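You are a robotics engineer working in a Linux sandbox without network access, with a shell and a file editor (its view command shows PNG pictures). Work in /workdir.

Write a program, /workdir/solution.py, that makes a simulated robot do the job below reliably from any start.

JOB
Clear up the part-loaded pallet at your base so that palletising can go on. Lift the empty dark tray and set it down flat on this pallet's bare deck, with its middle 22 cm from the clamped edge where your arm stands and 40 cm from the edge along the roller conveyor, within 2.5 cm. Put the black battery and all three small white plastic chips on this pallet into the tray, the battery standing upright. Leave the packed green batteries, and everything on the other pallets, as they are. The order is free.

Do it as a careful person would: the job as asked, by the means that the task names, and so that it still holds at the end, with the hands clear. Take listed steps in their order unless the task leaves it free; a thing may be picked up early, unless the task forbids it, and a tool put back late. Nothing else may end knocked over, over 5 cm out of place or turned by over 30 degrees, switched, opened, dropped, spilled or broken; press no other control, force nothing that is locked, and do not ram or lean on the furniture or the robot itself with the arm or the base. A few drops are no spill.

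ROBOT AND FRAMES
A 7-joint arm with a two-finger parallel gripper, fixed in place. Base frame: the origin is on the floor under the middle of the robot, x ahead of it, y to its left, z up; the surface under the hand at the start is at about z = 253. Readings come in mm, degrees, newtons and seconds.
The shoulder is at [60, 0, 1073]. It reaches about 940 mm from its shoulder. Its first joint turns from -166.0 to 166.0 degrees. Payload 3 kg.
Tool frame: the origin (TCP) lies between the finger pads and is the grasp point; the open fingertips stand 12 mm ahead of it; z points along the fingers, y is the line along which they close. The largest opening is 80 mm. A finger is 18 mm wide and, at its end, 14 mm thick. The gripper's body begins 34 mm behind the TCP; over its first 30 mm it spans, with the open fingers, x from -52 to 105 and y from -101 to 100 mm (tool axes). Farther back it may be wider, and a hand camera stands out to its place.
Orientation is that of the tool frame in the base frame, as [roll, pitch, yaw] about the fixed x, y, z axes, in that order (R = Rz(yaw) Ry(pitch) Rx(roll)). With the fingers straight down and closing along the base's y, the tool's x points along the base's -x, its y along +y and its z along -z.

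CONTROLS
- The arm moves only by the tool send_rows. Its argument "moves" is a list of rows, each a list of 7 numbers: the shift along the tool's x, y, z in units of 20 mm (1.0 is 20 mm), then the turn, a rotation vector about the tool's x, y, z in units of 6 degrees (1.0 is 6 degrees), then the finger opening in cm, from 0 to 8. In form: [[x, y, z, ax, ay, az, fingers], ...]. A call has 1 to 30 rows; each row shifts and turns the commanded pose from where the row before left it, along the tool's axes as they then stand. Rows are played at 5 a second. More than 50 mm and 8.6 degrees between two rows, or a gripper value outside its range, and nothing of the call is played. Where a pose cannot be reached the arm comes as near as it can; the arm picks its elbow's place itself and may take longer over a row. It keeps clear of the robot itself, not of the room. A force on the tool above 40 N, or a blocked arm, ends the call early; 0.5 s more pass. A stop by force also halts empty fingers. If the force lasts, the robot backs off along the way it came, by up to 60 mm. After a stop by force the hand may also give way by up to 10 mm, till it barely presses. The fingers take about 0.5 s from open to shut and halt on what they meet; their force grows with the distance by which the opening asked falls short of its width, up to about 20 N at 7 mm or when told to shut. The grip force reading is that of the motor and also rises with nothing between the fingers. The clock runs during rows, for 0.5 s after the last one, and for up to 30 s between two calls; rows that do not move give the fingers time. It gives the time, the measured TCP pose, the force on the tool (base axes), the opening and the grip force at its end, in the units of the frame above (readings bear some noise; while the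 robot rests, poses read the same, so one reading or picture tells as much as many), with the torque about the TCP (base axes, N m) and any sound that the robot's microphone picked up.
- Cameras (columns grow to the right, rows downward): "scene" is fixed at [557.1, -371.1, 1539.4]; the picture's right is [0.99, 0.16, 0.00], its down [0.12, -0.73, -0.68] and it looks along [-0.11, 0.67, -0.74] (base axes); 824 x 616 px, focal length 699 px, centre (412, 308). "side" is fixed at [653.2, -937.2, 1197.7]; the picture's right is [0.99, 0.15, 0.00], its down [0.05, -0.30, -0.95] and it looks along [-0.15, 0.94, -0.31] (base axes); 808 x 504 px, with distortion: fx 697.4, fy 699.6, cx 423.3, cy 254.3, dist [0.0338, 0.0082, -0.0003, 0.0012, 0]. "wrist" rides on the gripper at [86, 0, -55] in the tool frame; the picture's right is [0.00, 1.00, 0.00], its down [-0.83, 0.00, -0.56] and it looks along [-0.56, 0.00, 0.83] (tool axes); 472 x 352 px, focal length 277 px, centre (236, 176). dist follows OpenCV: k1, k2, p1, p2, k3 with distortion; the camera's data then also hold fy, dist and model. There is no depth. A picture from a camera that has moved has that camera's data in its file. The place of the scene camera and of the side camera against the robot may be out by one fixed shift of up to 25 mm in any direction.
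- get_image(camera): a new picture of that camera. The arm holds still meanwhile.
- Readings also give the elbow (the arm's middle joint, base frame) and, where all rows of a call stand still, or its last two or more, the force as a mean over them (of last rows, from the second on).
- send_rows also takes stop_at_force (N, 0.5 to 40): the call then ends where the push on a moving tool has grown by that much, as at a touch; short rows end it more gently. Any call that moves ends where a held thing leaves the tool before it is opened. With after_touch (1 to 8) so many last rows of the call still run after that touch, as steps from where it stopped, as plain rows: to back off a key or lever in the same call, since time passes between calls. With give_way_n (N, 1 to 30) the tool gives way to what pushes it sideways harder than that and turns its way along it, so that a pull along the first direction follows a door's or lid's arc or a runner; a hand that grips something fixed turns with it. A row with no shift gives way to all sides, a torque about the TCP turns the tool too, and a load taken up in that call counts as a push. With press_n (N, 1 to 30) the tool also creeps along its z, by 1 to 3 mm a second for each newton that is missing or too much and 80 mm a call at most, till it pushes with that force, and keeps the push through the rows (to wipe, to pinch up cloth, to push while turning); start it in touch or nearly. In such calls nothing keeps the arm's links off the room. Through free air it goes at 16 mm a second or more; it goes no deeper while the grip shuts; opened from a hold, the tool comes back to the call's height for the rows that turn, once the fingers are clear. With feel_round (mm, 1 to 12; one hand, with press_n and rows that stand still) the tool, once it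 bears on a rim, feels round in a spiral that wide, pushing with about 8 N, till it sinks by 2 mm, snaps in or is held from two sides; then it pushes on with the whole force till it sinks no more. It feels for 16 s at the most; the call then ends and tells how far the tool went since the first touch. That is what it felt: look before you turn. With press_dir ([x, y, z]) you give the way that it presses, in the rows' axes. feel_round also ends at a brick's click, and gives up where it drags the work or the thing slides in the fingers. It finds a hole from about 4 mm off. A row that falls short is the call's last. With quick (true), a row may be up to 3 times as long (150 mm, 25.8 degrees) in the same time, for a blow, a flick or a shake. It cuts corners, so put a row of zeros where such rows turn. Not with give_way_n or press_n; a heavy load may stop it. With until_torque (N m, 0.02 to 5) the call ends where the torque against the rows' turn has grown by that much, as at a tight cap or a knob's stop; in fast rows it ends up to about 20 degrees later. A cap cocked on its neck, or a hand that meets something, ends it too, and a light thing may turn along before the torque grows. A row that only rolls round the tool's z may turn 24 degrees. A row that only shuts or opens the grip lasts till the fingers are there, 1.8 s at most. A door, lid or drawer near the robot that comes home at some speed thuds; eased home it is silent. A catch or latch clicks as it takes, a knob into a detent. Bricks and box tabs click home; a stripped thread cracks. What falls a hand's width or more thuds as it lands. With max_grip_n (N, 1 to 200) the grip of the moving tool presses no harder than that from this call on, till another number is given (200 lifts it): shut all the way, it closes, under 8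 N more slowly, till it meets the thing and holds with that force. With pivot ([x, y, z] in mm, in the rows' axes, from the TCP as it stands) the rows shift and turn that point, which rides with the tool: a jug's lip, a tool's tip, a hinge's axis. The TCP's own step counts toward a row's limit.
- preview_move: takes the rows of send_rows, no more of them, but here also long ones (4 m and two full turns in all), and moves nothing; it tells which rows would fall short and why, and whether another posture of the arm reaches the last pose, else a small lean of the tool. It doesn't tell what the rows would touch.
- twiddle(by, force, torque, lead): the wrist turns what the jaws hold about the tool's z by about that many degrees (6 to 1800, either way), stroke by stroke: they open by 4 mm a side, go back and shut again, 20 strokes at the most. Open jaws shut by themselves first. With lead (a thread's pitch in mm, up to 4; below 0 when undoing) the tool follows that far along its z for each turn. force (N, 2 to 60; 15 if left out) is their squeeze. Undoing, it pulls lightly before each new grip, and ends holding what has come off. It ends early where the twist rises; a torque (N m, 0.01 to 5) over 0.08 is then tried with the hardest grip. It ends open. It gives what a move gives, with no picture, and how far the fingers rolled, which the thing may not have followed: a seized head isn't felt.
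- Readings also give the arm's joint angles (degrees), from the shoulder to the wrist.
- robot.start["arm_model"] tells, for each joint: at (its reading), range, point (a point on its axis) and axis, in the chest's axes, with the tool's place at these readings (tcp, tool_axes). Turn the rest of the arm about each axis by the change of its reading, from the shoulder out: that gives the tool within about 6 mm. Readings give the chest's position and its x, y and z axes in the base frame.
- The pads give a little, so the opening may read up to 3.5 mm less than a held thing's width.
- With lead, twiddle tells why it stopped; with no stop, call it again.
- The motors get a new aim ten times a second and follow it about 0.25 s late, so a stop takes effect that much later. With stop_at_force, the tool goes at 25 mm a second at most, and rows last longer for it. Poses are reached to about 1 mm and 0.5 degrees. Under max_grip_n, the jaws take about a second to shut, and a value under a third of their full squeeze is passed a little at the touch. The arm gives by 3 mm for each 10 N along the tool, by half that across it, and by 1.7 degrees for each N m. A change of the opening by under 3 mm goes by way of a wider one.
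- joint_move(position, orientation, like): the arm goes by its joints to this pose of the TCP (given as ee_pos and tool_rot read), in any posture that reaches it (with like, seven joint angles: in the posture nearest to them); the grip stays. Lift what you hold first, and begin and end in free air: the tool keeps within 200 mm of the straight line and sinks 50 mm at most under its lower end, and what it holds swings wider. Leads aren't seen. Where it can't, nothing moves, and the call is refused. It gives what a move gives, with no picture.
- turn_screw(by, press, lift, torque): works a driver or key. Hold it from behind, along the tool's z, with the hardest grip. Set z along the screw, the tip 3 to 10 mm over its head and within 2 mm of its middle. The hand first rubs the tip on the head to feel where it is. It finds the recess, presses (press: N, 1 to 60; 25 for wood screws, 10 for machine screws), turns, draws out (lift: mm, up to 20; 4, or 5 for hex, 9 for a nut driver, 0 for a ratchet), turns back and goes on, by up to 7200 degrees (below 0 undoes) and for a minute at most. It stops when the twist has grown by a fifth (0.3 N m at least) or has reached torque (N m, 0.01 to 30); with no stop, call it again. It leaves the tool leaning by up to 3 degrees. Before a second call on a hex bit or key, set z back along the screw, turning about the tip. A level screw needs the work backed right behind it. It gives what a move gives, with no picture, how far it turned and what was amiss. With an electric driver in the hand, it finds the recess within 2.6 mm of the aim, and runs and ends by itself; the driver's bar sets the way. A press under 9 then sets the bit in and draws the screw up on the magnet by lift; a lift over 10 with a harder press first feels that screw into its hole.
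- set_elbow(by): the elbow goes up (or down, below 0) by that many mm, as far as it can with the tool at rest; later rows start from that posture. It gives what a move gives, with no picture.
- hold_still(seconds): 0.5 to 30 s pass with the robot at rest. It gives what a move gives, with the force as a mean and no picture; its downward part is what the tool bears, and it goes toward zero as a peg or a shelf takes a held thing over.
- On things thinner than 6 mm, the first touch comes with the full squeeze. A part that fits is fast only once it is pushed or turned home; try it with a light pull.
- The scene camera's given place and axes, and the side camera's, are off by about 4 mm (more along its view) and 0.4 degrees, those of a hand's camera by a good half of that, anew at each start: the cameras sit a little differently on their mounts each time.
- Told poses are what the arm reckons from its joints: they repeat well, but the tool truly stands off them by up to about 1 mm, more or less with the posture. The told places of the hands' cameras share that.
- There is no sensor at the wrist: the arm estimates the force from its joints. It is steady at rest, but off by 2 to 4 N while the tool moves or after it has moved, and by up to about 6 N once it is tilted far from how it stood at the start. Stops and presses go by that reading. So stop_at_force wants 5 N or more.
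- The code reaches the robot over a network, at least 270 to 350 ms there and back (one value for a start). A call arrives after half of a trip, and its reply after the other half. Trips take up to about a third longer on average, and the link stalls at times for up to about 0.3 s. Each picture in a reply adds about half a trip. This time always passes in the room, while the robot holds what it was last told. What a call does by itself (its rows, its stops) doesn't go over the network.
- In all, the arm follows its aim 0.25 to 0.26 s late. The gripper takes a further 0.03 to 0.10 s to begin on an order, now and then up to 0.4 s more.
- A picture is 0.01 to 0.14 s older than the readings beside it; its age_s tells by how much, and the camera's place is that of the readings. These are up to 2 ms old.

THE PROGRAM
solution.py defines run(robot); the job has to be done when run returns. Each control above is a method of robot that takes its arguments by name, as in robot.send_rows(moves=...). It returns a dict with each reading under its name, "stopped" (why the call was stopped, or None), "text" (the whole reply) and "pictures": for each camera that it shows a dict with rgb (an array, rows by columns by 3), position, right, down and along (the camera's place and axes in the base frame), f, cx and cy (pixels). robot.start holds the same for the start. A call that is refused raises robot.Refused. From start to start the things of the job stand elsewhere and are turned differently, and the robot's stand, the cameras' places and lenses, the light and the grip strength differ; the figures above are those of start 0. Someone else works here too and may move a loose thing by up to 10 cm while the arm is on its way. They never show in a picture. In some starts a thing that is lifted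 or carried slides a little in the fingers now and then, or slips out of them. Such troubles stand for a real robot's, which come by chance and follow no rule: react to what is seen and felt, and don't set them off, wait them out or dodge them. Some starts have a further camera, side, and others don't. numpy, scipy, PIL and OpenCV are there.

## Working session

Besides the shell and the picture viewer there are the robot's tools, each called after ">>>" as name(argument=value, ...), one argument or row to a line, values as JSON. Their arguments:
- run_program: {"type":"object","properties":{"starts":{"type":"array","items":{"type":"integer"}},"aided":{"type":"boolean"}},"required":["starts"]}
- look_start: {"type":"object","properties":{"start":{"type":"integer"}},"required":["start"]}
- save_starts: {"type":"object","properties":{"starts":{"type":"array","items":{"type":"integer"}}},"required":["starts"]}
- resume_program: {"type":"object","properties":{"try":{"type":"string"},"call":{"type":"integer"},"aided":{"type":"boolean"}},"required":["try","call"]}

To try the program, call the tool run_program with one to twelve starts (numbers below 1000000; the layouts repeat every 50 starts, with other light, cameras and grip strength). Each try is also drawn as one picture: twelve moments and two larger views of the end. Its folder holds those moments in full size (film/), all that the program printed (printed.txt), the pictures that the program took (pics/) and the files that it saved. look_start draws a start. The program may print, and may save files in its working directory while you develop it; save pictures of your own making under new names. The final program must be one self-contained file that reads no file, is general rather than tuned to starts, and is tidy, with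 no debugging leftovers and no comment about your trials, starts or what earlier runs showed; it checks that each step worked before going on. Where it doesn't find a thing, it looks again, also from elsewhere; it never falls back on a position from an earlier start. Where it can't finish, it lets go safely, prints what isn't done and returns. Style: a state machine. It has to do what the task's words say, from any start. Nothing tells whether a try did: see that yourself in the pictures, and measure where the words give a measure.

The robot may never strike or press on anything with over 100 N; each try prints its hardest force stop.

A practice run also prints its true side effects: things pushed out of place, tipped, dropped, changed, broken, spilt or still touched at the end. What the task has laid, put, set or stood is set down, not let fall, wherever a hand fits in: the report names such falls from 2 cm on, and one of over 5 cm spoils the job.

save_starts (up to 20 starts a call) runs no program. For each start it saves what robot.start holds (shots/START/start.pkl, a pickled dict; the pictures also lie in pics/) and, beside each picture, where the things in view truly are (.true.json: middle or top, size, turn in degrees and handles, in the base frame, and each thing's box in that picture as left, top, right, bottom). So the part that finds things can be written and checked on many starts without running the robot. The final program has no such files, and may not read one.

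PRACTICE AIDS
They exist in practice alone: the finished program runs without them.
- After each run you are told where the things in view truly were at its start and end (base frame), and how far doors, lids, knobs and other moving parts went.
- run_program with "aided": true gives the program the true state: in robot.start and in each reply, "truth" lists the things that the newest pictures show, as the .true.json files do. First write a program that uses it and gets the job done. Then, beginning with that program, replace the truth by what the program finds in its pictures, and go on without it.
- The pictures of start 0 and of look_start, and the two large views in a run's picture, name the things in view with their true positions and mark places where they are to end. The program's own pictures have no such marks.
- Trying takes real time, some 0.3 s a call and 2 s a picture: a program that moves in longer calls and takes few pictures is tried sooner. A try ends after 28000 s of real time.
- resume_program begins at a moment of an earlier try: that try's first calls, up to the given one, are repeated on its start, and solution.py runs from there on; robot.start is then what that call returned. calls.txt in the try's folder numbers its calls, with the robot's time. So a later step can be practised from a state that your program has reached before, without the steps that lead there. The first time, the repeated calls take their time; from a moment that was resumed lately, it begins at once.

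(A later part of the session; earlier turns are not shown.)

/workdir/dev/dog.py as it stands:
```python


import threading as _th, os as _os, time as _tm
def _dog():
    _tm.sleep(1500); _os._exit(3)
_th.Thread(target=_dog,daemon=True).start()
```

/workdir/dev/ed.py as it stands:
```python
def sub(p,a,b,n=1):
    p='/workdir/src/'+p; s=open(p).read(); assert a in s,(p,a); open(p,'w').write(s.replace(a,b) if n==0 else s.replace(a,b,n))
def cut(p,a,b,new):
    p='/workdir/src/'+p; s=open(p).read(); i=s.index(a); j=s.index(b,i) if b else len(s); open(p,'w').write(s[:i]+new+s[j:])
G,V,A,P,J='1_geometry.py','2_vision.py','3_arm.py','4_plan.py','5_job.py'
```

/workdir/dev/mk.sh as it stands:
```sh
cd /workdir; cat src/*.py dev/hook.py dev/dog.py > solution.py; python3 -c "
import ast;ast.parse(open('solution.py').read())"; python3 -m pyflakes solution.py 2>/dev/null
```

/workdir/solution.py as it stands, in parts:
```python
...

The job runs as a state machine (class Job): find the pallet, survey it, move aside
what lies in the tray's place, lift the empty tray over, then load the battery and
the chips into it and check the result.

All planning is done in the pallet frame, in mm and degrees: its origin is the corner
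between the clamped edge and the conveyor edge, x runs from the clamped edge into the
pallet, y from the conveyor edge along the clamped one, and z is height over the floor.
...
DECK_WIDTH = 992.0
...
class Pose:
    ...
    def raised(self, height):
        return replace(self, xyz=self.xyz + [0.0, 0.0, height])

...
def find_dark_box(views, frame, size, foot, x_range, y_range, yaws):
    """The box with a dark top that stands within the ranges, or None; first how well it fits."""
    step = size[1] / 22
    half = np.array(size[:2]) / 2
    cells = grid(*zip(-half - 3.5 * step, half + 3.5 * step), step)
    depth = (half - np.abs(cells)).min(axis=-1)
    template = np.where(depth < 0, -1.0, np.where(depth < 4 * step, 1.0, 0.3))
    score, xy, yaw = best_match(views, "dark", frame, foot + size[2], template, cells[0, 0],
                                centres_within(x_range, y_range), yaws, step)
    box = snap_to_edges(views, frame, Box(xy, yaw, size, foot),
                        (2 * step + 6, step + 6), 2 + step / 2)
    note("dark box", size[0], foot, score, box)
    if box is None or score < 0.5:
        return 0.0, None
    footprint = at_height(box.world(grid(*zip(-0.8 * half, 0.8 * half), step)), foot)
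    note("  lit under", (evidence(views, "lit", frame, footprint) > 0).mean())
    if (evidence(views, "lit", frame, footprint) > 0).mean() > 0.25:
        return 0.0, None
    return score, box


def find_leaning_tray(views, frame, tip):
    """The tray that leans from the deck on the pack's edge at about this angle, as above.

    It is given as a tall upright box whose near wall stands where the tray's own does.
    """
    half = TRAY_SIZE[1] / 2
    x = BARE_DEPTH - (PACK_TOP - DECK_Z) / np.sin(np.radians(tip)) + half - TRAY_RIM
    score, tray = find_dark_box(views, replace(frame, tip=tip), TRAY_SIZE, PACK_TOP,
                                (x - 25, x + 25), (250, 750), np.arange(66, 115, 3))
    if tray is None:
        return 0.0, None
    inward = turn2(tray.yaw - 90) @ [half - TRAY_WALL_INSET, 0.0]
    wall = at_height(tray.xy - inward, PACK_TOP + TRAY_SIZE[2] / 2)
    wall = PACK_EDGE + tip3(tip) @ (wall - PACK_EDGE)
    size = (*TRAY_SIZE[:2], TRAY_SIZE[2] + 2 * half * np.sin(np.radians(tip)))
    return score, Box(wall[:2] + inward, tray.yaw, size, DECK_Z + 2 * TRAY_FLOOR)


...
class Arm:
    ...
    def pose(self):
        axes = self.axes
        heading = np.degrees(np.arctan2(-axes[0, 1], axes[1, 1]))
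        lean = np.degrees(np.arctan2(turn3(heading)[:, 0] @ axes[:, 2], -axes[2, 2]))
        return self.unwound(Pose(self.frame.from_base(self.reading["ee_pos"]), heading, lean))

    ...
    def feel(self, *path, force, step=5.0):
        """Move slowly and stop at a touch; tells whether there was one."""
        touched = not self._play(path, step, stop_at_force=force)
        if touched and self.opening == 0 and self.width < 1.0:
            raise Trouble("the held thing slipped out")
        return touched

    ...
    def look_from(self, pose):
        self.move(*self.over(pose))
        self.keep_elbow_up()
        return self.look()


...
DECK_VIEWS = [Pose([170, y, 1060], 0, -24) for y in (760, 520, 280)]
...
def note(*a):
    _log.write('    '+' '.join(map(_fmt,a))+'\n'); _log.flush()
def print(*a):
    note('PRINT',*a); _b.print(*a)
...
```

```bash
cd /workdir && cat src/5_job.py
```

```text
# ---------------------------------------------------------------------- state machine

DECK_VIEWS = [Pose([170, y, 1060], 0, -24) for y in (760, 520, 280)]
FURTHER_VIEWS = [Pose([290, 900, 960], 0, -34), Pose([40, 900, 960], 0, -10),
                 Pose([260, 400, 960], 0, -34), Pose([100, 150, 960], 0, -24)]
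PACK_VIEW = Pose([400, 530, 1020], 0, -8)
PLAIN_FIT = 0.8             # a tray that fits so well needs no other explanation


class State(enum.Enum):
    FIND_PALLET = enum.auto()
    SURVEY = enum.auto()
    CHOOSE = enum.auto()
    APPROACH = enum.auto()
    RAKE = enum.auto()
    GRIP = enum.auto()
    CARRY = enum.auto()
    SET_DOWN = enum.auto()
    GRIP_TRAY = enum.auto()
    CARRY_TRAY = enum.auto()
    LAY_TRAY = enum.auto()
    RECOVER = enum.auto()
    GIVE_UP = enum.auto()
    DONE = enum.auto()


class Job:
    """Each state is a method that returns the next state or raises Trouble."""

    MAX_TROUBLES = 8
    MAX_CHOICES = 32

    def __init__(self, robot):
        self.arm = Arm(robot)
        self.pallet_found = False
        self.scene = None
        self.errand = None
        self.tray_laid = False
        self.set_down_at = []
        self.doubted_at = None
        self.troubles = 0
        self.choices = 0

    def run(self):
        state = State.FIND_PALLET
        while state is not State.DONE:
            try:
                state = getattr(self, state.name.lower())()
            except (Trouble, self.arm.robot.Refused) as trouble:
                print(f"{state.name}: {trouble}")
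                self.troubles += 1
                if state is State.GIVE_UP:
                    return
                state = State.RECOVER if self.troubles < self.MAX_TROUBLES else State.GIVE_UP

    # Looking.

    def find_pallet(self):
        arm = self.arm
        views = [View(arm.robot.get_image(camera="scene")["pictures"]["scene"]), arm.look()]
        arm.frame = rough_pallet(views)
        views = [arm.look_from(DECK_VIEWS[0])]
        for pose in [*DECK_VIEWS[:0:-1], *FURTHER_VIEWS[::3]]:
            views.append(arm.look_from(pose))
            frame = refine_pallet(views, arm.frame)
            if frame:
                arm.frame, self.pallet_found = frame, True
                return State.SURVEY
            arm.frame = rough_pallet(views)
        raise Trouble("the pallet's edges were not found")

    def see_tray(self, views):
        """The tray lies on the deck or on the pack, or leans between them after a slip."""
        frame = self.arm.frame
        fits = [find_dark_box(views, frame, TRAY_SIZE, DECK_Z, (100, 300), (180, 820),
                              np.arange(60, 121, 3))]
        if fits[0][0] < PLAIN_FIT:
            view = self.arm.look_from(PACK_VIEW)
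            fits.append(find_dark_box([view], frame, TRAY_SIZE, PACK_TOP, (400, 760), (330, 730),
                                      np.arange(45, 136, 3)))
            fits += [find_leaning_tray([*views, view], frame, tip) for tip in (18, 21, 25, 29, 34)]
        return max(fits, key=lambda fit: fit[0])[1]

    def see_battery(self, views, tray, x_range=(30, 380), y_range=(30, DECK_WIDTH - 30)):
        frame = self.arm.frame
        _, lid = find_dark_box([view.without(frame, [tray]) for view in views], frame,
                               BATTERY_LID, DECK_Z, x_range, y_range, np.arange(0, 180, 7.5))
        if lid:
            return replace(lid, size=BATTERY_SIZE)
        return find_battery_in(tray, views, frame) if tray.foot == DECK_Z else None

    def see_chips(self, views, tray, battery):
        frame, found = self.arm.frame, []
        hiding = [PACK] + ([battery] if battery else [])
        for view in views:
            found += find_chips(view.without(frame, [*hiding, tray]), frame, BARE_DECK, 0.82)
            if tray.foot == DECK_Z:
                floor = Box(tray.xy, tray.yaw, (TRAY_SIZE[0] - 20, TRAY_SIZE[1] - 20, TRAY_FLOOR))
                found += find_chips(view.without(frame, hiding), frame, floor, 2.0)
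        chips = []
        for area, chip in sorted(found, key=lambda entry: -entry[0]):
            note("chip", area, chip)
            if all(np.linalg.norm(chip.xy - other.xy) > 18 for other in chips):
                chips.append(chip)
        return chips

    def survey(self):
        arm = self.arm
        arm.opening = FULL_OPENING
        here = arm.pose.xyz
        views = [arm.look_from(pose) for pose in DECK_VIEWS[::1 if here[1] > DECK_WIDTH / 2 else -1]]
        tray = self.see_tray(views)
        if tray is None:
            raise Trouble("the tray was not found")
        battery = self.see_battery(views, tray)
        chips = self.see_chips(views, tray, battery)
        for pose in FURTHER_VIEWS:
            if battery and len(chips) >= CHIP_COUNT:
                break
            views.append(arm.look_from(pose))
            battery = battery or self.see_battery(views, tray)
            chips = self.see_chips(views, tray, battery)
        if battery is None:
            raise Trouble("the battery was not found")
        self.scene = Scene(tray, battery, chips)
        return State.CHOOSE

    # Deciding.

    def plan(self, things, into_tray):
        """The first errand for one of the things that the arm can reach, or None."""
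        for thing in things:
            for errand in Planner(self.arm, self.scene, thing).errands(into_tray):
                if self.arm.can_follow(self.arm.over(errand.grasp)):
                    return errand
        return None

    def fell_in(self, thing):
        """Whether it lies in the tray without the hand having set it down there."""
        return self.scene.loaded(thing) and all(np.linalg.norm(thing.xy - xy) > 30
                                                for xy in self.set_down_at)

    def choose(self):
        scene = self.scene
        self.choices += 1
        if self.choices > self.MAX_CHOICES:
            return State.GIVE_UP
        loading = self.tray_laid and scene.tray_in_place()
        if loading:
            due = [*filter(self.fell_in, scene.things), *scene.loose]
        else:
            due = [thing for thing in scene.things if thing.gap_to(GOAL_TRAY) < 40]
        due.sort(key=lambda thing: (scene.crowded(thing), scene.tray.gap(thing.xy)))
        in_the_way = [scene.battery] if any(map(scene.crowded, due)) else []
        self.errand = self.plan(due + in_the_way, loading)
        if self.errand:
            return State.APPROACH
        if not loading and all(thing.gap_to(GOAL_TRAY) > 5 for thing in due):
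            return State.GRIP_TRAY
        if scene.left_to_do():
            raise Trouble("what is due cannot be gripped" if due else "a chip was not found")
        print("The tray is in its place and holds the battery and all the chips.")
        return State.DONE

    # Moving the battery or a chip.

    def doubt(self, thing):
        """A close look has missed the thing: survey again, and believe two surveys that agree."""
        last, self.doubted_at = self.doubted_at, thing.xy
        if last is None or np.linalg.norm(thing.xy - last) > 8:
            raise Trouble("it no longer lies where it was seen")

    def approach(self):
        """Hover over the thing and look at it closely, since it may have been moved."""
        arm, scene, errand = self.arm, self.scene, self.errand
        thing = errand.thing
        arm.opening = opening_for(thing)
        view = arm.look_from(errand.hover)
        if is_battery(thing):
            seen = self.see_battery([view], scene.tray, *[(at - 40, at + 40) for at in thing.xy])
        else:
            seen = min(self.see_chips([view], scene.tray, scene.battery), default=None,
                       key=lambda chip: np.linalg.norm(chip.xy - thing.xy))
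        if seen is None or np.linalg.norm(seen.xy - thing.xy) > 25:
            if not is_battery(thing) and len(scene.chips) > CHIP_COUNT:
                scene.chips.remove(thing)
                return State.CHOOSE
            self.doubt(thing)
            seen = thing
        shift, turn = seen.xy - thing.xy, wrap(seen.yaw - thing.yaw, 180)
        note("close look", seen, shift.round(1), turn)
        if np.linalg.norm(shift) > 10 or abs(turn) > (10 if is_battery(thing) else 25):
            thing.xy, thing.yaw = seen.xy, seen.yaw
            return State.CHOOSE
        turn = turn if is_battery(thing) else 0.0
        errand.grasp = Pose(errand.grasp.xyz + [*shift, 0.0],
                            errand.grasp.heading + turn, errand.grasp.lean)
        thing.xy, thing.yaw = seen.xy, thing.yaw + turn
        return State.RAKE if errand.raking else State.GRIP

    def rake(self):
        arm, start, end = self.arm, self.errand.grasp, self.errand.release
        arm.opening = RAKE_OPENING
        arm.move(start.at_z(arm.pose.xyz[2]))
        if arm.feel(start.raised(10), force=10) or not arm.feel(start.raised(-4), force=6, step=1.0):
            raise Trouble("the fingertips did not come down on the deck")
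        on_chip = arm.pose.xyz[2] > start.xyz[2] + CHIP_SIZE[2] / 2
        height = arm.pose.xyz[2] + (-1.5 if on_chip else 0.8)
        arm.brush(start.at_z(height), end.at_z(height))
        arm.move(arm.pose.raised(40), step=12.0)
        return State.SURVEY

    def holds(self, thing):
        low, high = (58, 72) if is_battery(thing) else (9, 34)
        return low < self.arm.width < high

    def grip(self):
        arm, thing, grasp = self.arm, self.errand.thing, self.errand.grasp
        arm.move(grasp.at_z(arm.pose.xyz[2]))
        if arm.feel(grasp if is_battery(thing) else grasp.raised(6), force=10):
            raise Trouble("the hand met something on its way down")
        if is_battery(thing):
            arm.set_fingers(0.0)
        else:
            arm.feel(grasp.raised(-5), force=6, step=1.0)
            arm.set_fingers(0.0, CHIP_SQUEEZE)
        if not self.holds(thing):
            raise Trouble("the fingers missed it")
        return State.CARRY

    def carry(self):
        arm, errand = self.arm, self.errand
        path = errand.planner.low_path(errand.grasp, errand.release)
        arm.move(path[0], step=6.0)
        if not self.holds(errand.thing):
            raise Trouble("it did not come up with the hand")
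        arm.move(*path[1:], step=25.0)
        if not self.holds(errand.thing):
            raise Trouble("it was lost on the way")
        return State.SET_DOWN

    def set_down(self):
        arm, errand = self.arm, self.errand
        if is_battery(errand.thing):
            arm.feel(errand.release.raised(-8), force=10, step=2.0)
        else:
            arm.feel(errand.release, force=8, step=3.0)
        if not self.holds(errand.thing):
            raise Trouble("it was lost on the way down")
        arm.set_fingers(opening_for(errand.thing))
        self.set_down_at.append(errand.target.xy)
        arm.move(arm.pose.raised(40), step=12.0)
        return State.SURVEY

    # Moving the tray.

    def grip_tray(self):
        arm, tray = self.arm, self.scene.tray
        grasp = tray_grasp(tray)
        arm.opening = TRAY_OPENING
        view = arm.look_from(grasp.raised(190))
        seen = snap_to_edges([view], arm.frame, tray, (25, 15), 6)
        note("tray close", seen)
        if seen is None or np.linalg.norm(seen.xy - tray.xy) > 12:
            self.doubt(tray)
        arm.move(grasp.raised(60))
        if arm.feel(grasp, force=10) and arm.pose.xyz[2] > grasp.xyz[2] + 10:
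            raise Trouble("the hand met something on its way down")
        arm.set_fingers(0.0)
        if not 1.0 < arm.width < (8.0 if tray.size == TRAY_SIZE else 40.0):
            raise Trouble("the fingers missed the tray's wall")
        return State.CARRY_TRAY

    def carry_tray(self):
        arm, tray = self.arm, self.scene.tray
        self.tray_laid, self.set_down_at = False, []
        start = tray_grasp(tray)
        clear_of = (DECK_Z if tray.foot == DECK_Z else self.scene.battery.top) + 36
        sag = 0.0
        for _ in range(8):
            height = clear_of - far_edges(sag + 3)[0, 1]
            if height < arm.pose.xyz[2] + 4:
                break
            arm.move(start.at_z(height), step=8.0)
            sag = tray_sag(arm.width)
            note("sag", sag, arm.pose.xyz[2], arm.load)
        if arm.width < 1.0:
            raise Trouble("the tray did not come up with the hand")
        end = tray_grasp(GOAL_TRAY)
        (foot, _), (rim, _) = far_edges(sag)
        ahead = min(far_edges(0)[0, 0] - foot, BARE_DEPTH - 30 - rim - end.xyz[0])
        arm.move(Pose([end.xyz[0] + ahead, end.xyz[1], arm.pose.xyz[2]], end.heading), step=14.0)
        if arm.width < 1.0:
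            raise Trouble("the tray was lost on the way")
        return State.LAY_TRAY

    def lay_tray(self):
        """Land the tray's far side first, then lower the near side towards the robot."""
        arm, end = self.arm, tray_grasp(GOAL_TRAY)
        landing = end.at_z(DECK_Z - far_edges(tray_sag(arm.width))[0, 1])
        landing.xyz[:2] = arm.pose.xyz[:2]
        if not arm.feel(landing.raised(5), end.raised(5), force=18):
            arm.feel(end.raised(-4), force=8, step=2.0)
        if arm.width < 1.0:
            raise Trouble("the tray was lost on the way down")
        if arm.pose.xyz[2] > end.xyz[2] + 25:
            raise Trouble("the tray met something on its way down")
        arm.set_fingers(TRAY_OPENING)
        self.tray_laid = True
        arm.move(arm.pose.raised(60), step=12.0)
        return State.SURVEY

    # When something has gone wrong.

    def let_go(self):
        """Set down what the hand may hold, open it and draw it up."""
        arm = self.arm
        if arm.opening == 0 and arm.width > 1.0:
            arm.feel(arm.pose.at_z(DECK_Z + TIP - 4), force=10, step=3.0)
            arm.set_fingers(min(FULL_OPENING, arm.width + 30))
        arm.opening = max(arm.opening, RAKE_OPENING)
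        arm.move(arm.pose.at_z(max(arm.pose.xyz[2], TRAVEL_Z)), step=15.0)

    def recover(self):
        self.let_go()
        return State.SURVEY if self.pallet_found else State.FIND_PALLET

    def give_up(self):
        left = self.scene.left_to_do() if self.scene else ["all of the job"]
        print("Not done:", "; ".join(left or ["checking the result"]))
        self.let_go()
        return State.DONE


def run(robot):
    Job(robot).run()
```

```bash
cd /workdir && python3 - <<'E'
import sys; sys.path.insert(0,'dev')
from ed import *
sub(G,'''The job runs as a state machine (class Job): find the pallet, survey it, move aside
what lies in the tray's place, lift the empty tray over, then load the battery and
the chips into it and check the result.
''','''The job runs as a state machine (class Job): find the pallet, survey it, move aside
what lies in the tray's place, lift the empty tray over, then load the battery and
the chips into it. A chip that the fingers cannot get round is first raked into the
open. The pallet is surveyed anew after every step, so each next step is chosen from
what is seen, and the last survey checks the result.
''')
sub(V,'''    """The box with a dark top that stands within the ranges, or None; first how well it fits."""''',
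'''    """Look for a box with a dark top within the ranges; gives its score and the box or None."""''')
sub(V,'''    """The tray that leans from the deck on the pack's edge at about this angle, as above.

    It is given as a tall upright box whose near wall stands where the tray's own does.
    """''','''    """Look for the tray leaning from the deck on the pack's edge at about this angle.

    Gives its score and, if found, a tall upright box whose near wall stands where the
    tray's own does.
    """''')
sub(J,'''    MAX_TROUBLES = 8
    MAX_CHOICES = 32
''','''    MAX_TROUBLES = 14
    MAX_CHOICES = 36
''')
sub(J,'''            except (Trouble, self.arm.robot.Refused) as trouble:''','''            except (Trouble, self.arm.robot.Refused, ValueError, cv2.error) as trouble:''')
sub(J,'''        here = arm.pose.xyz
        views = [arm.look_from(pose) for pose in DECK_VIEWS[::1 if here[1] > DECK_WIDTH / 2 else -1]]
''','''        order = 1 if arm.pose.xyz[1] > DECK_WIDTH / 2 else -1
        views = [arm.look_from(pose) for pose in DECK_VIEWS[::order]]
''')
sub(J,'''        if arm.feel(start.raised(10), force=10) or not arm.feel(start.raised(-4), force=6, step=1.0):
            raise''','''        early = arm.feel(start.raised(10), force=10)
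        if early or not arm.feel(start.raised(-4), force=6, step=1.0):
            raise''')
E
cat > dev/final.sh <<'E'
cd /workdir; cat src/*.py | grep -v '^\s*note(' > solution.py; python3 -c "
import ast;ast.parse(open('solution.py').read())"; python3 -m pyflakes solution.py
awk 'length>100{print FILENAME": "FNR": "length}' solution.py; wc -l solution.py
E
sh dev/final.sh; python3 - <<'E'
import re
s=open('/workdir/solution.py').read()
for n in set(re.findall(r'^([A-Z_]+)\b',s,re.M))|set(re.findall(r'def (\w+)',s)):
    if len(re.findall(r'\b'+n+r'\b',s))<2: print('once',n)
E
```

```text
1296 solution.py
once carry
once approach
once choose
once find_pallet
once give_up
once set_down
once carry_tray
once lay_tray
once grip
once recover
once grip_tray
once __post_init__
python3.13: No module named pyflakes
```

```bash
cd /workdir && grep -n 'note\|debug\|truth\|open(' solution.py; python3 - <<'E'
import ast,builtins,symtable
s=open('/workdir/solution.py').read()
t=ast.parse(s)
# unused locals
for f in ast.walk(t):
    if isinstance(f,ast.FunctionDef):
        st={n.id for n in ast.walk(f) if isinstance(n,ast.Name) and isinstance(n.ctx,ast.Store)}
        ld={n.id for n in ast.walk(f) if isinstance(n,ast.Name) and isinstance(n.ctx,ast.Load)}
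        args={a.arg for a in f.args.args}
        u=(st|args)-ld-{'_','self'}
        if u: print(f.name,u)
import importlib.util
sp=importlib.util.spec_from_file_location('s','/workdir/solution.py');m=importlib.util.module_from_spec(sp);import sys;sys.modules['s']=m;sp.loader.exec_module(m)
allst={n.id for n in ast.walk(t) if isinstance(n,ast.Name) and isinstance(n.ctx,ast.Store)}|{a.arg for n in ast.walk(t) if isinstance(n,ast.arguments) for a in n.args+n.kwonlyargs+([n.vararg] if n.vararg else [])+([n.kwarg] if n.kwarg else [])}
print({n.id for n in ast.walk(t) if isinstance(n,ast.Name)}-allst-set(dir(m))-set(dir(builtins)))
E
```

```text
see_chips {'area'}
{'trouble'}
```

>>> run_program(
  starts=[102,107,113,118,123,128],
)

```text
start 102: the program ran to its end; ended at 377 s after 163 calls; force stops 0; side effects: none; picture: runs/023_start102/film.png
truly, at the start (base frame, mm): dark tray middle [714.0, 573.0, 730.0], turned -45.0 degrees; near left pallet top [477.0, 287.0, 620.0], turned -45.0 degrees; plastic chip middle [372.0, 372.0, 622.0], turned -94.0 degrees; plastic chip middle [501.0, 190.0, 622.0], turned 161.0 degrees; plastic chip middle [178.0, 574.0, 622.0], turned -33.0 degrees; battery middle [110.0, 518.0, 667.0], turned 171.0 degrees
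truly, at the end (base frame, mm): dark tray middle [563.0, 241.0, 645.0], turned -45.0 degrees; near left pallet top [477.0, 287.0, 620.0], turned -45.0 degrees; plastic chip middle [435.0, 340.0, 626.0], turned -72.0 degrees; plastic chip middle [622.0, 70.0, 626.0], turned 161.0 degrees; plastic chip middle [392.0, 296.0, 626.0], turned -31.0 degrees; battery middle [560.0, 240.0, 671.0], turned 170.0 degrees
truly, parts that move: pallet clamp slides from 0 (shut) to 45 (open) mm: -0.2 at the start, -0.2 to -0.2 on the way, -0.2 at the end
GRIP: the fingers missed it
The tray is in its place and holds the battery and all the chips.

start 107: the program ran to its end; ended at 422 s after 181 calls; force stops 0; side effects: none; picture: runs/023_start107/film.png
truly, at the start (base frame, mm): dark tray middle [860.0, -100.0, 730.0], turned -90.0 degrees; near left pallet top [490.0, -134.0, 620.0], turned -90.0 degrees; plastic chip middle [556.0, -49.0, 622.0], turned -169.0 degrees; plastic chip middle [533.0, -297.0, 622.0], turned 92.0 degrees; plastic chip middle [355.0, 341.0, 622.0], turned 74.0 degrees; battery middle [477.0, 126.0, 667.0], turned 140.0 degrees; light green battery middle [742.0, 56.0, 662.0], turned -90.0 degrees; light green battery middle [743.0, 171.0, 662.0], turned -90.0 degrees; light green battery middle [743.0, -58.0, 662.0], turned -90.0 degrees; light green battery middle [814.0, 55.0, 662.0], turned -90.0 degrees; light green battery middle [814.0, 169.0, 662.0], turned -90.0 degrees; light green battery middle [742.0, 285.0, 662.0], turned -90.0 degrees; light green battery middle [742.0, -173.0, 662.0], turned -90.0 degrees
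truly, at the end (base frame, mm): dark tray middle [518.0, -227.0, 645.0], turned -90.0 degrees; near left pallet top [490.0, -134.0, 620.0], turned -90.0 degrees; plastic chip middle [539.0, -386.0, 626.0], turned 119.0 degrees; plastic chip middle [440.0, -387.0, 626.0], turned 94.0 degrees; plastic chip middle [437.0, -67.0, 626.0], turned 75.0 degrees; battery middle [517.0, -224.0, 671.0], turned 141.0 degrees
truly, parts that move: pallet clamp slides from 0 (shut) to 45 (open) mm: -0.2 at the start, -0.2 to -0.2 on the way, -0.2 at the end
CARRY: a move was cut short: stopped in row 12: the held thing left the tool; the commanded pose is now the measured one
GRIP: the fingers missed it
The tray is in its place and holds the battery and all the chips.

start 113: the program ran to its end; ended at 335 s after 143 calls; force stops 1, the hardest at 40 N; side effects: none; picture: runs/023_start113/film.png
truly, at the start (base frame, mm): dark tray middle [860.0, -100.0, 730.0], turned -90.0 degrees; near left pallet top [490.0, -134.0, 620.0], turned -90.0 degrees; plastic chip middle [450.0, 10.0, 622.0], turned -12.0 degrees; plastic chip middle [323.0, -252.0, 622.0], turned 79.0 degrees; plastic chip middle [525.0, 279.0, 622.0], turned -154.0 degrees; battery middle [626.0, 155.0, 667.0], turned -171.0 degrees; pallet clamp middle [277.0, -430.0, 581.0], slid to -0.2 (shut 0.0, open 45.0)
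truly, at the end (base frame, mm): dark tray middle [518.0, -229.0, 645.0], turned -90.0 degrees; near left pallet top [490.0, -134.0, 620.0], turned -90.0 degrees; plastic chip middle [476.0, -69.0, 626.0], turned -77.0 degrees; plastic chip middle [438.0, -387.0, 626.0], turned 77.0 degrees; plastic chip middle [514.0, -67.0, 626.0], turned -87.0 degrees; battery middle [517.0, -227.0, 671.0], turned -170.0 degrees
truly, parts that move: pallet clamp slides from 0 (shut) to 45 (open) mm: -0.2 at the start, -0.2 to -0.2 on the way, -0.2 at the end
GRIP: the fingers missed it
The tray is in its place and holds the battery and all the chips.

start 118: the program ran to its end; ended at 365 s after 156 calls; force stops 0; side effects: none; picture: runs/023_start118/film.png
truly, at the start (base frame, mm): dark tray middle [714.0, 502.0, 730.0], turned -45.0 degrees; near left pallet top [477.0, 217.0, 620.0], turned -45.0 degrees; plastic chip middle [435.0, 483.0, 622.0], turned 20.0 degrees; plastic chip middle [371.0, 151.0, 622.0], turned 106.0 degrees; plastic chip middle [130.0, 446.0, 622.0], turned -45.0 degrees; battery middle [428.0, 310.0, 667.0], turned -54.0 degrees
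truly, at the end (base frame, mm): dark tray middle [564.0, 170.0, 645.0], turned -45.0 degrees; near left pallet top [477.0, 217.0, 620.0], turned -45.0 degrees; plastic chip middle [509.0, 336.0, 626.0], turned -16.0 degrees; plastic chip middle [621.0, 1.0, 626.0], turned 127.0 degrees; plastic chip middle [421.0, 254.0, 626.0], turned -44.0 degrees; battery middle [564.0, 172.0, 671.0], turned -54.0 degrees
truly, parts that move: pallet clamp slides from 0 (shut) to 45 (open) mm: -0.2 at the start, -0.2 to -0.2 on the way, -0.2 at the end
APPROACH: it no longer lies where it was seen
The tray is in its place and holds the battery and all the chips.

start 123: the program ran to its end; ended at 390 s after 163 calls; force stops 0; side effects: none; picture: runs/023_start123/film.png
truly, at the start (base frame, mm): dark tray middle [750.0, 537.0, 730.0], turned -45.0 degrees; near left pallet top [512.0, 252.0, 620.0], turned -45.0 degrees; plastic chip middle [506.0, 233.0, 622.0], turned 64.0 degrees; plastic chip middle [487.0, 90.0, 622.0], turned -58.0 degrees; plastic chip middle [190.0, 560.0, 622.0], turned 20.0 degrees; battery middle [330.0, 459.0, 667.0], turned 41.0 degrees; light green battery middle [556.0, 565.0, 662.0], turned -45.0 degrees; light green battery middle [637.0, 484.0, 662.0], turned -45.0 degrees; light green battery middle [475.0, 646.0, 662.0], turned -45.0 degrees; light green battery middle [718.0, 403.0, 662.0], turned -45.0 degrees; light green battery middle [607.0, 614.0, 662.0], turned -45.0 degrees
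truly, at the end (base frame, mm): dark tray middle [600.0, 208.0, 645.0], turned -45.0 degrees; near left pallet top [512.0, 252.0, 620.0], turned -45.0 degrees; plastic chip middle [655.0, 44.0, 626.0], turned 122.0 degrees; plastic chip middle [426.0, 269.0, 626.0], turned -38.0 degrees; plastic chip middle [511.0, 353.0, 626.0], turned -26.0 degrees; battery middle [600.0, 215.0, 671.0], turned 40.0 degrees
truly, parts that move: pallet clamp slides from 0 (shut) to 45 (open) mm: -0.2 at the start, -0.2 to -0.2 on the way, -0.2 at the end
GRIP: the fingers missed it
The tray is in its place and holds the battery and all the chips.

start 128: the program ran to its end; ended at 522 s after 233 calls; force stops 0; side effects: none; picture: runs/023_start128/film.png
truly, at the start (base frame, mm): dark tray middle [714.0, 502.0, 730.0], turned -45.0 degrees; near left pallet top [477.0, 216.0, 620.0], turned -45.0 degrees; plastic chip middle [529.0, 390.0, 622.0], turned 112.0 degrees; plastic chip middle [668.0, -69.0, 622.0], turned 29.0 degrees; plastic chip middle [305.0, 461.0, 622.0], turned 71.0 degrees; battery middle [366.0, 542.0, 667.0], turned -21.0 degrees
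truly, at the end (base frame, mm): dark tray middle [565.0, 171.0, 645.0], turned -45.0 degrees; near left pallet top [477.0, 216.0, 620.0], turned -45.0 degrees; plastic chip middle [494.0, 327.0, 626.0], turned 133.0 degrees; plastic chip middle [623.0, -2.0, 626.0], turned -22.0 degrees; plastic chip middle [468.0, 297.0, 626.0], turned 138.0 degrees; battery middle [564.0, 168.0, 671.0], turned 0.0 degrees
truly, parts that move: pallet clamp slides from 0 (shut) to 45 (open) mm: -0.2 at the start, -0.2 to -0.2 on the way, -0.2 at the end
CARRY_TRAY: a move was cut short: stopped in row 8: the held thing left the tool; the commanded pose is now the measured one
CARRY: a move was cut short: stopped in row 7: the held thing left the tool; the commanded pose is now the measured one
The tray is in its place and holds the battery and all the chips.
```

```bash
cd /workdir; ls runs/023_start113; head -c 1500 runs/023_start113/calls.txt; echo; grep -n -i 'stop' runs/023_start113/calls.txt | cut -c1-300 | head -40
```

```text
calls.txt
film
film.png
pics
printed.txt
solution.py
1 0.2 s get_image
2 0.8 s get_image
3 4.7 s send_rows
4 5.0 s get_image
5 9.0 s send_rows
6 9.3 s get_image
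7 11.0 s send_rows
8 11.3 s get_image
9 13.9 s send_rows
10 14.2 s get_image
11 17.0 s send_rows
12 17.3 s get_image
13 20.6 s send_rows
14 20.9 s get_image
15 24.4 s preview_move
16 27.9 s send_rows
17 28.2 s get_image
18 29.6 s send_rows
19 33.1 s send_rows
20 35.4 s send_rows
21 39.8 s send_rows
22 43.1 s send_rows
23 46.3 s send_rows
24 46.6 s get_image
25 49.5 s send_rows
26 49.8 s get_image
27 52.4 s send_rows
28 52.7 s get_image
29 56.0 s send_rows
30 56.3 s get_image
31 59.7 s preview_move
32 66.0 s send_rows
33 66.4 s get_image
34 67.8 s send_rows
35 71.3 s send_rows
36 73.8 s send_rows
37 77.2 s send_rows
38 78.5 s send_rows
39 83.6 s send_rows
40 85.2 s send_rows
41 87.0 s send_rows
42 88.7 s send_rows
43 92.7 s send_rows
44 93.0 s get_image
45 95.7 s send_rows
46 96.0 s get_image
47 98.6 s send_rows
48 98.9 s get_image
49 102.2 s send_rows
50 102.5 s get_image
51 108.7 s send_rows
52 109.0 s get_image
53 110.8 s send_rows
54 114.2 s send_rows
55 116.3 s send_rows
56 118.7 s send_rows
57 121.9 s send_rows
58 124.2 s send_rows
59 130.2 s send_rows
60 137.8 s send_rows
61 142.9 s send_rows
62 144.7 s send_rows
63 146.5 s send_rows
64 148.5 s send_rows
65 153.0 s send_rows
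66 153.3 s get_image
67 156.1 s send_rows
68 156.4 s get_image
69 159.1 s send_rows
70 159.4 s get_image
71 163.4 s preview_move
72 168.9 s send_rows
73 169.2 s get_image
74 170.8 s send_rows
```

View /workdir/runs/023_start113/film.png

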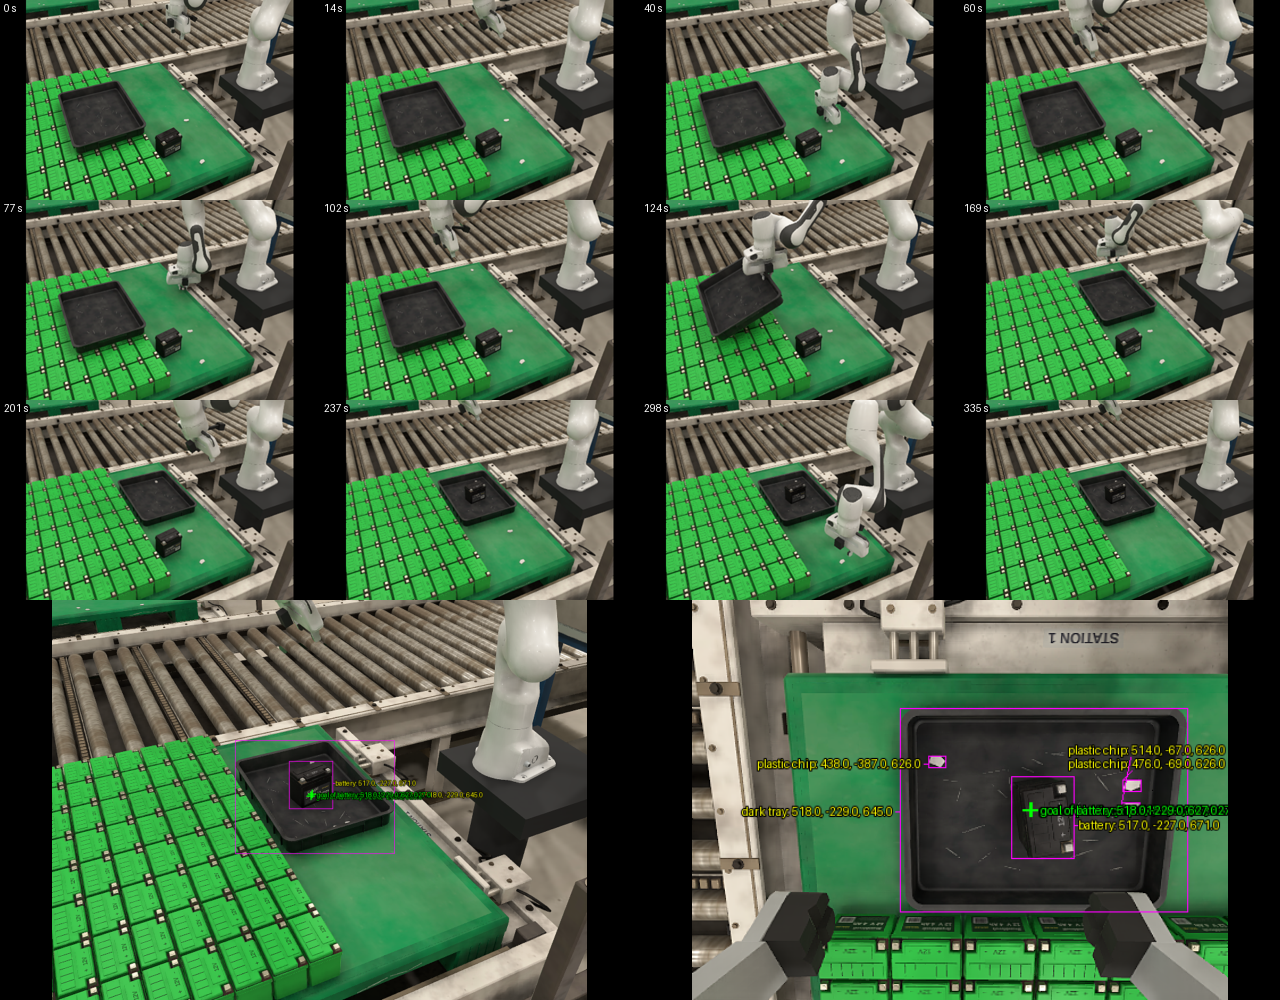

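```bash
cd /workdir && cp solution.py dev/final_v1.py && cat dev/hook.py dev/lg.sh && sh dev/mk.sh
```

```text
# ---- development hook
import time as _time, builtins as _b
np.set_printoptions(suppress=True)
_log=open('log.txt','w'); _J={}
def _fmt(x):
    if isinstance(x,Box): return f'Box({x.xy.round(1)} {x.yaw:.0f} z{x.foot:.0f})'
    if isinstance(x,Pose): return f'Pose({x.xyz.round(1)} h{x.heading:.0f} l{x.lean:.0f})'
    if isinstance(x,(float,np.floating)): return f'{x:.2f}'
    return str(x)
def note(*a):
    _log.write('    '+' '.join(map(_fmt,a))+'\n'); _log.flush()
def print(*a):
    note('PRINT',*a); _b.print(*a)
class _Spy:
    def __init__(s,r): s._r=r; s.start=r.start; s.Refused=r.Refused; s.n=0; s.last={}
    def __getattr__(s,k):
        f=getattr(s._r,k)
        def g(**kw):
            r=f(**kw); s.n+=1; j=_J['j']
            for t in r.get('truth') or []:
                if t['name'] in('dark tray','battery','plastic chip'):
                    c=j.arm.frame.from_base(t['centre']); key=(t['name'],tuple(t['centre']))
                    if key not in s.last: s.last[key]=1; note('   TRUE',t['name'],c.round(1),round(t['yaw']-j.arm.frame.yaw),'tilt',t['tilt'],'tcp',j.arm.frame.from_base(r.get('ee_pos',j.arm.reading['ee_pos'])).round(),'w',r.get('gripper_width'))
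            if k=='get_image':
                note('#',s.n,'picture',kw)
            elif k=='preview_move':
                if 'would fall short' in r: note('#',s.n,'preview',r['text'][:200].replace('\n',' '))
            elif r.get('stopped') or 'sound' in r['text'] or k!='send_rows':
                note('#',s.n,k,j.arm.frame.from_base(r['ee_pos']).round(1),'F',r['force'],'w',r['gripper_width'],str(r['stopped'])[:110],[v for kk,v in r.items() if 'sound' in kk or 'hear' in kk])
            return r
        return g
def _wrap(name):
    f=getattr(Job,name)
    def g(self):
        a=self.arm; note(f'== {name} call {a.robot.n} t={a.reading["clock"]}',a.pose,'w',a.width,'F',a.reading['force'],'q',np.round(a.reading['joint angles']).astype(int))
        if name=='approach': e=self.errand; note('errand','RAKE' if e.raking else '',e.thing,e.grasp,'room',e.planner.room(e.grasp),'->',e.target,e.release)
        return f(self)
    setattr(Job,name,g)
for _s in State:
    if hasattr(Job,_s.name.lower()): _wrap(_s.name.lower())
def run(robot):
    j=_J['j']=Job(_Spy(robot)); j.run(); _b.print('troubles',j.troubles,'t',j.arm.reading['clock'])
# usage: lg.sh run pattern before after
grep -v "picture\|dark box\|lit under\|   chip \|pads\|terminals" /workdir/runs/$1/log.txt | grep -B${3:-6} -A${4:-2} -- "$2" | sed 's/the force on the tool changed by as much as was asked.*/TOUCH/; s/^ *//' | cut -c1-${5:-190}
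```

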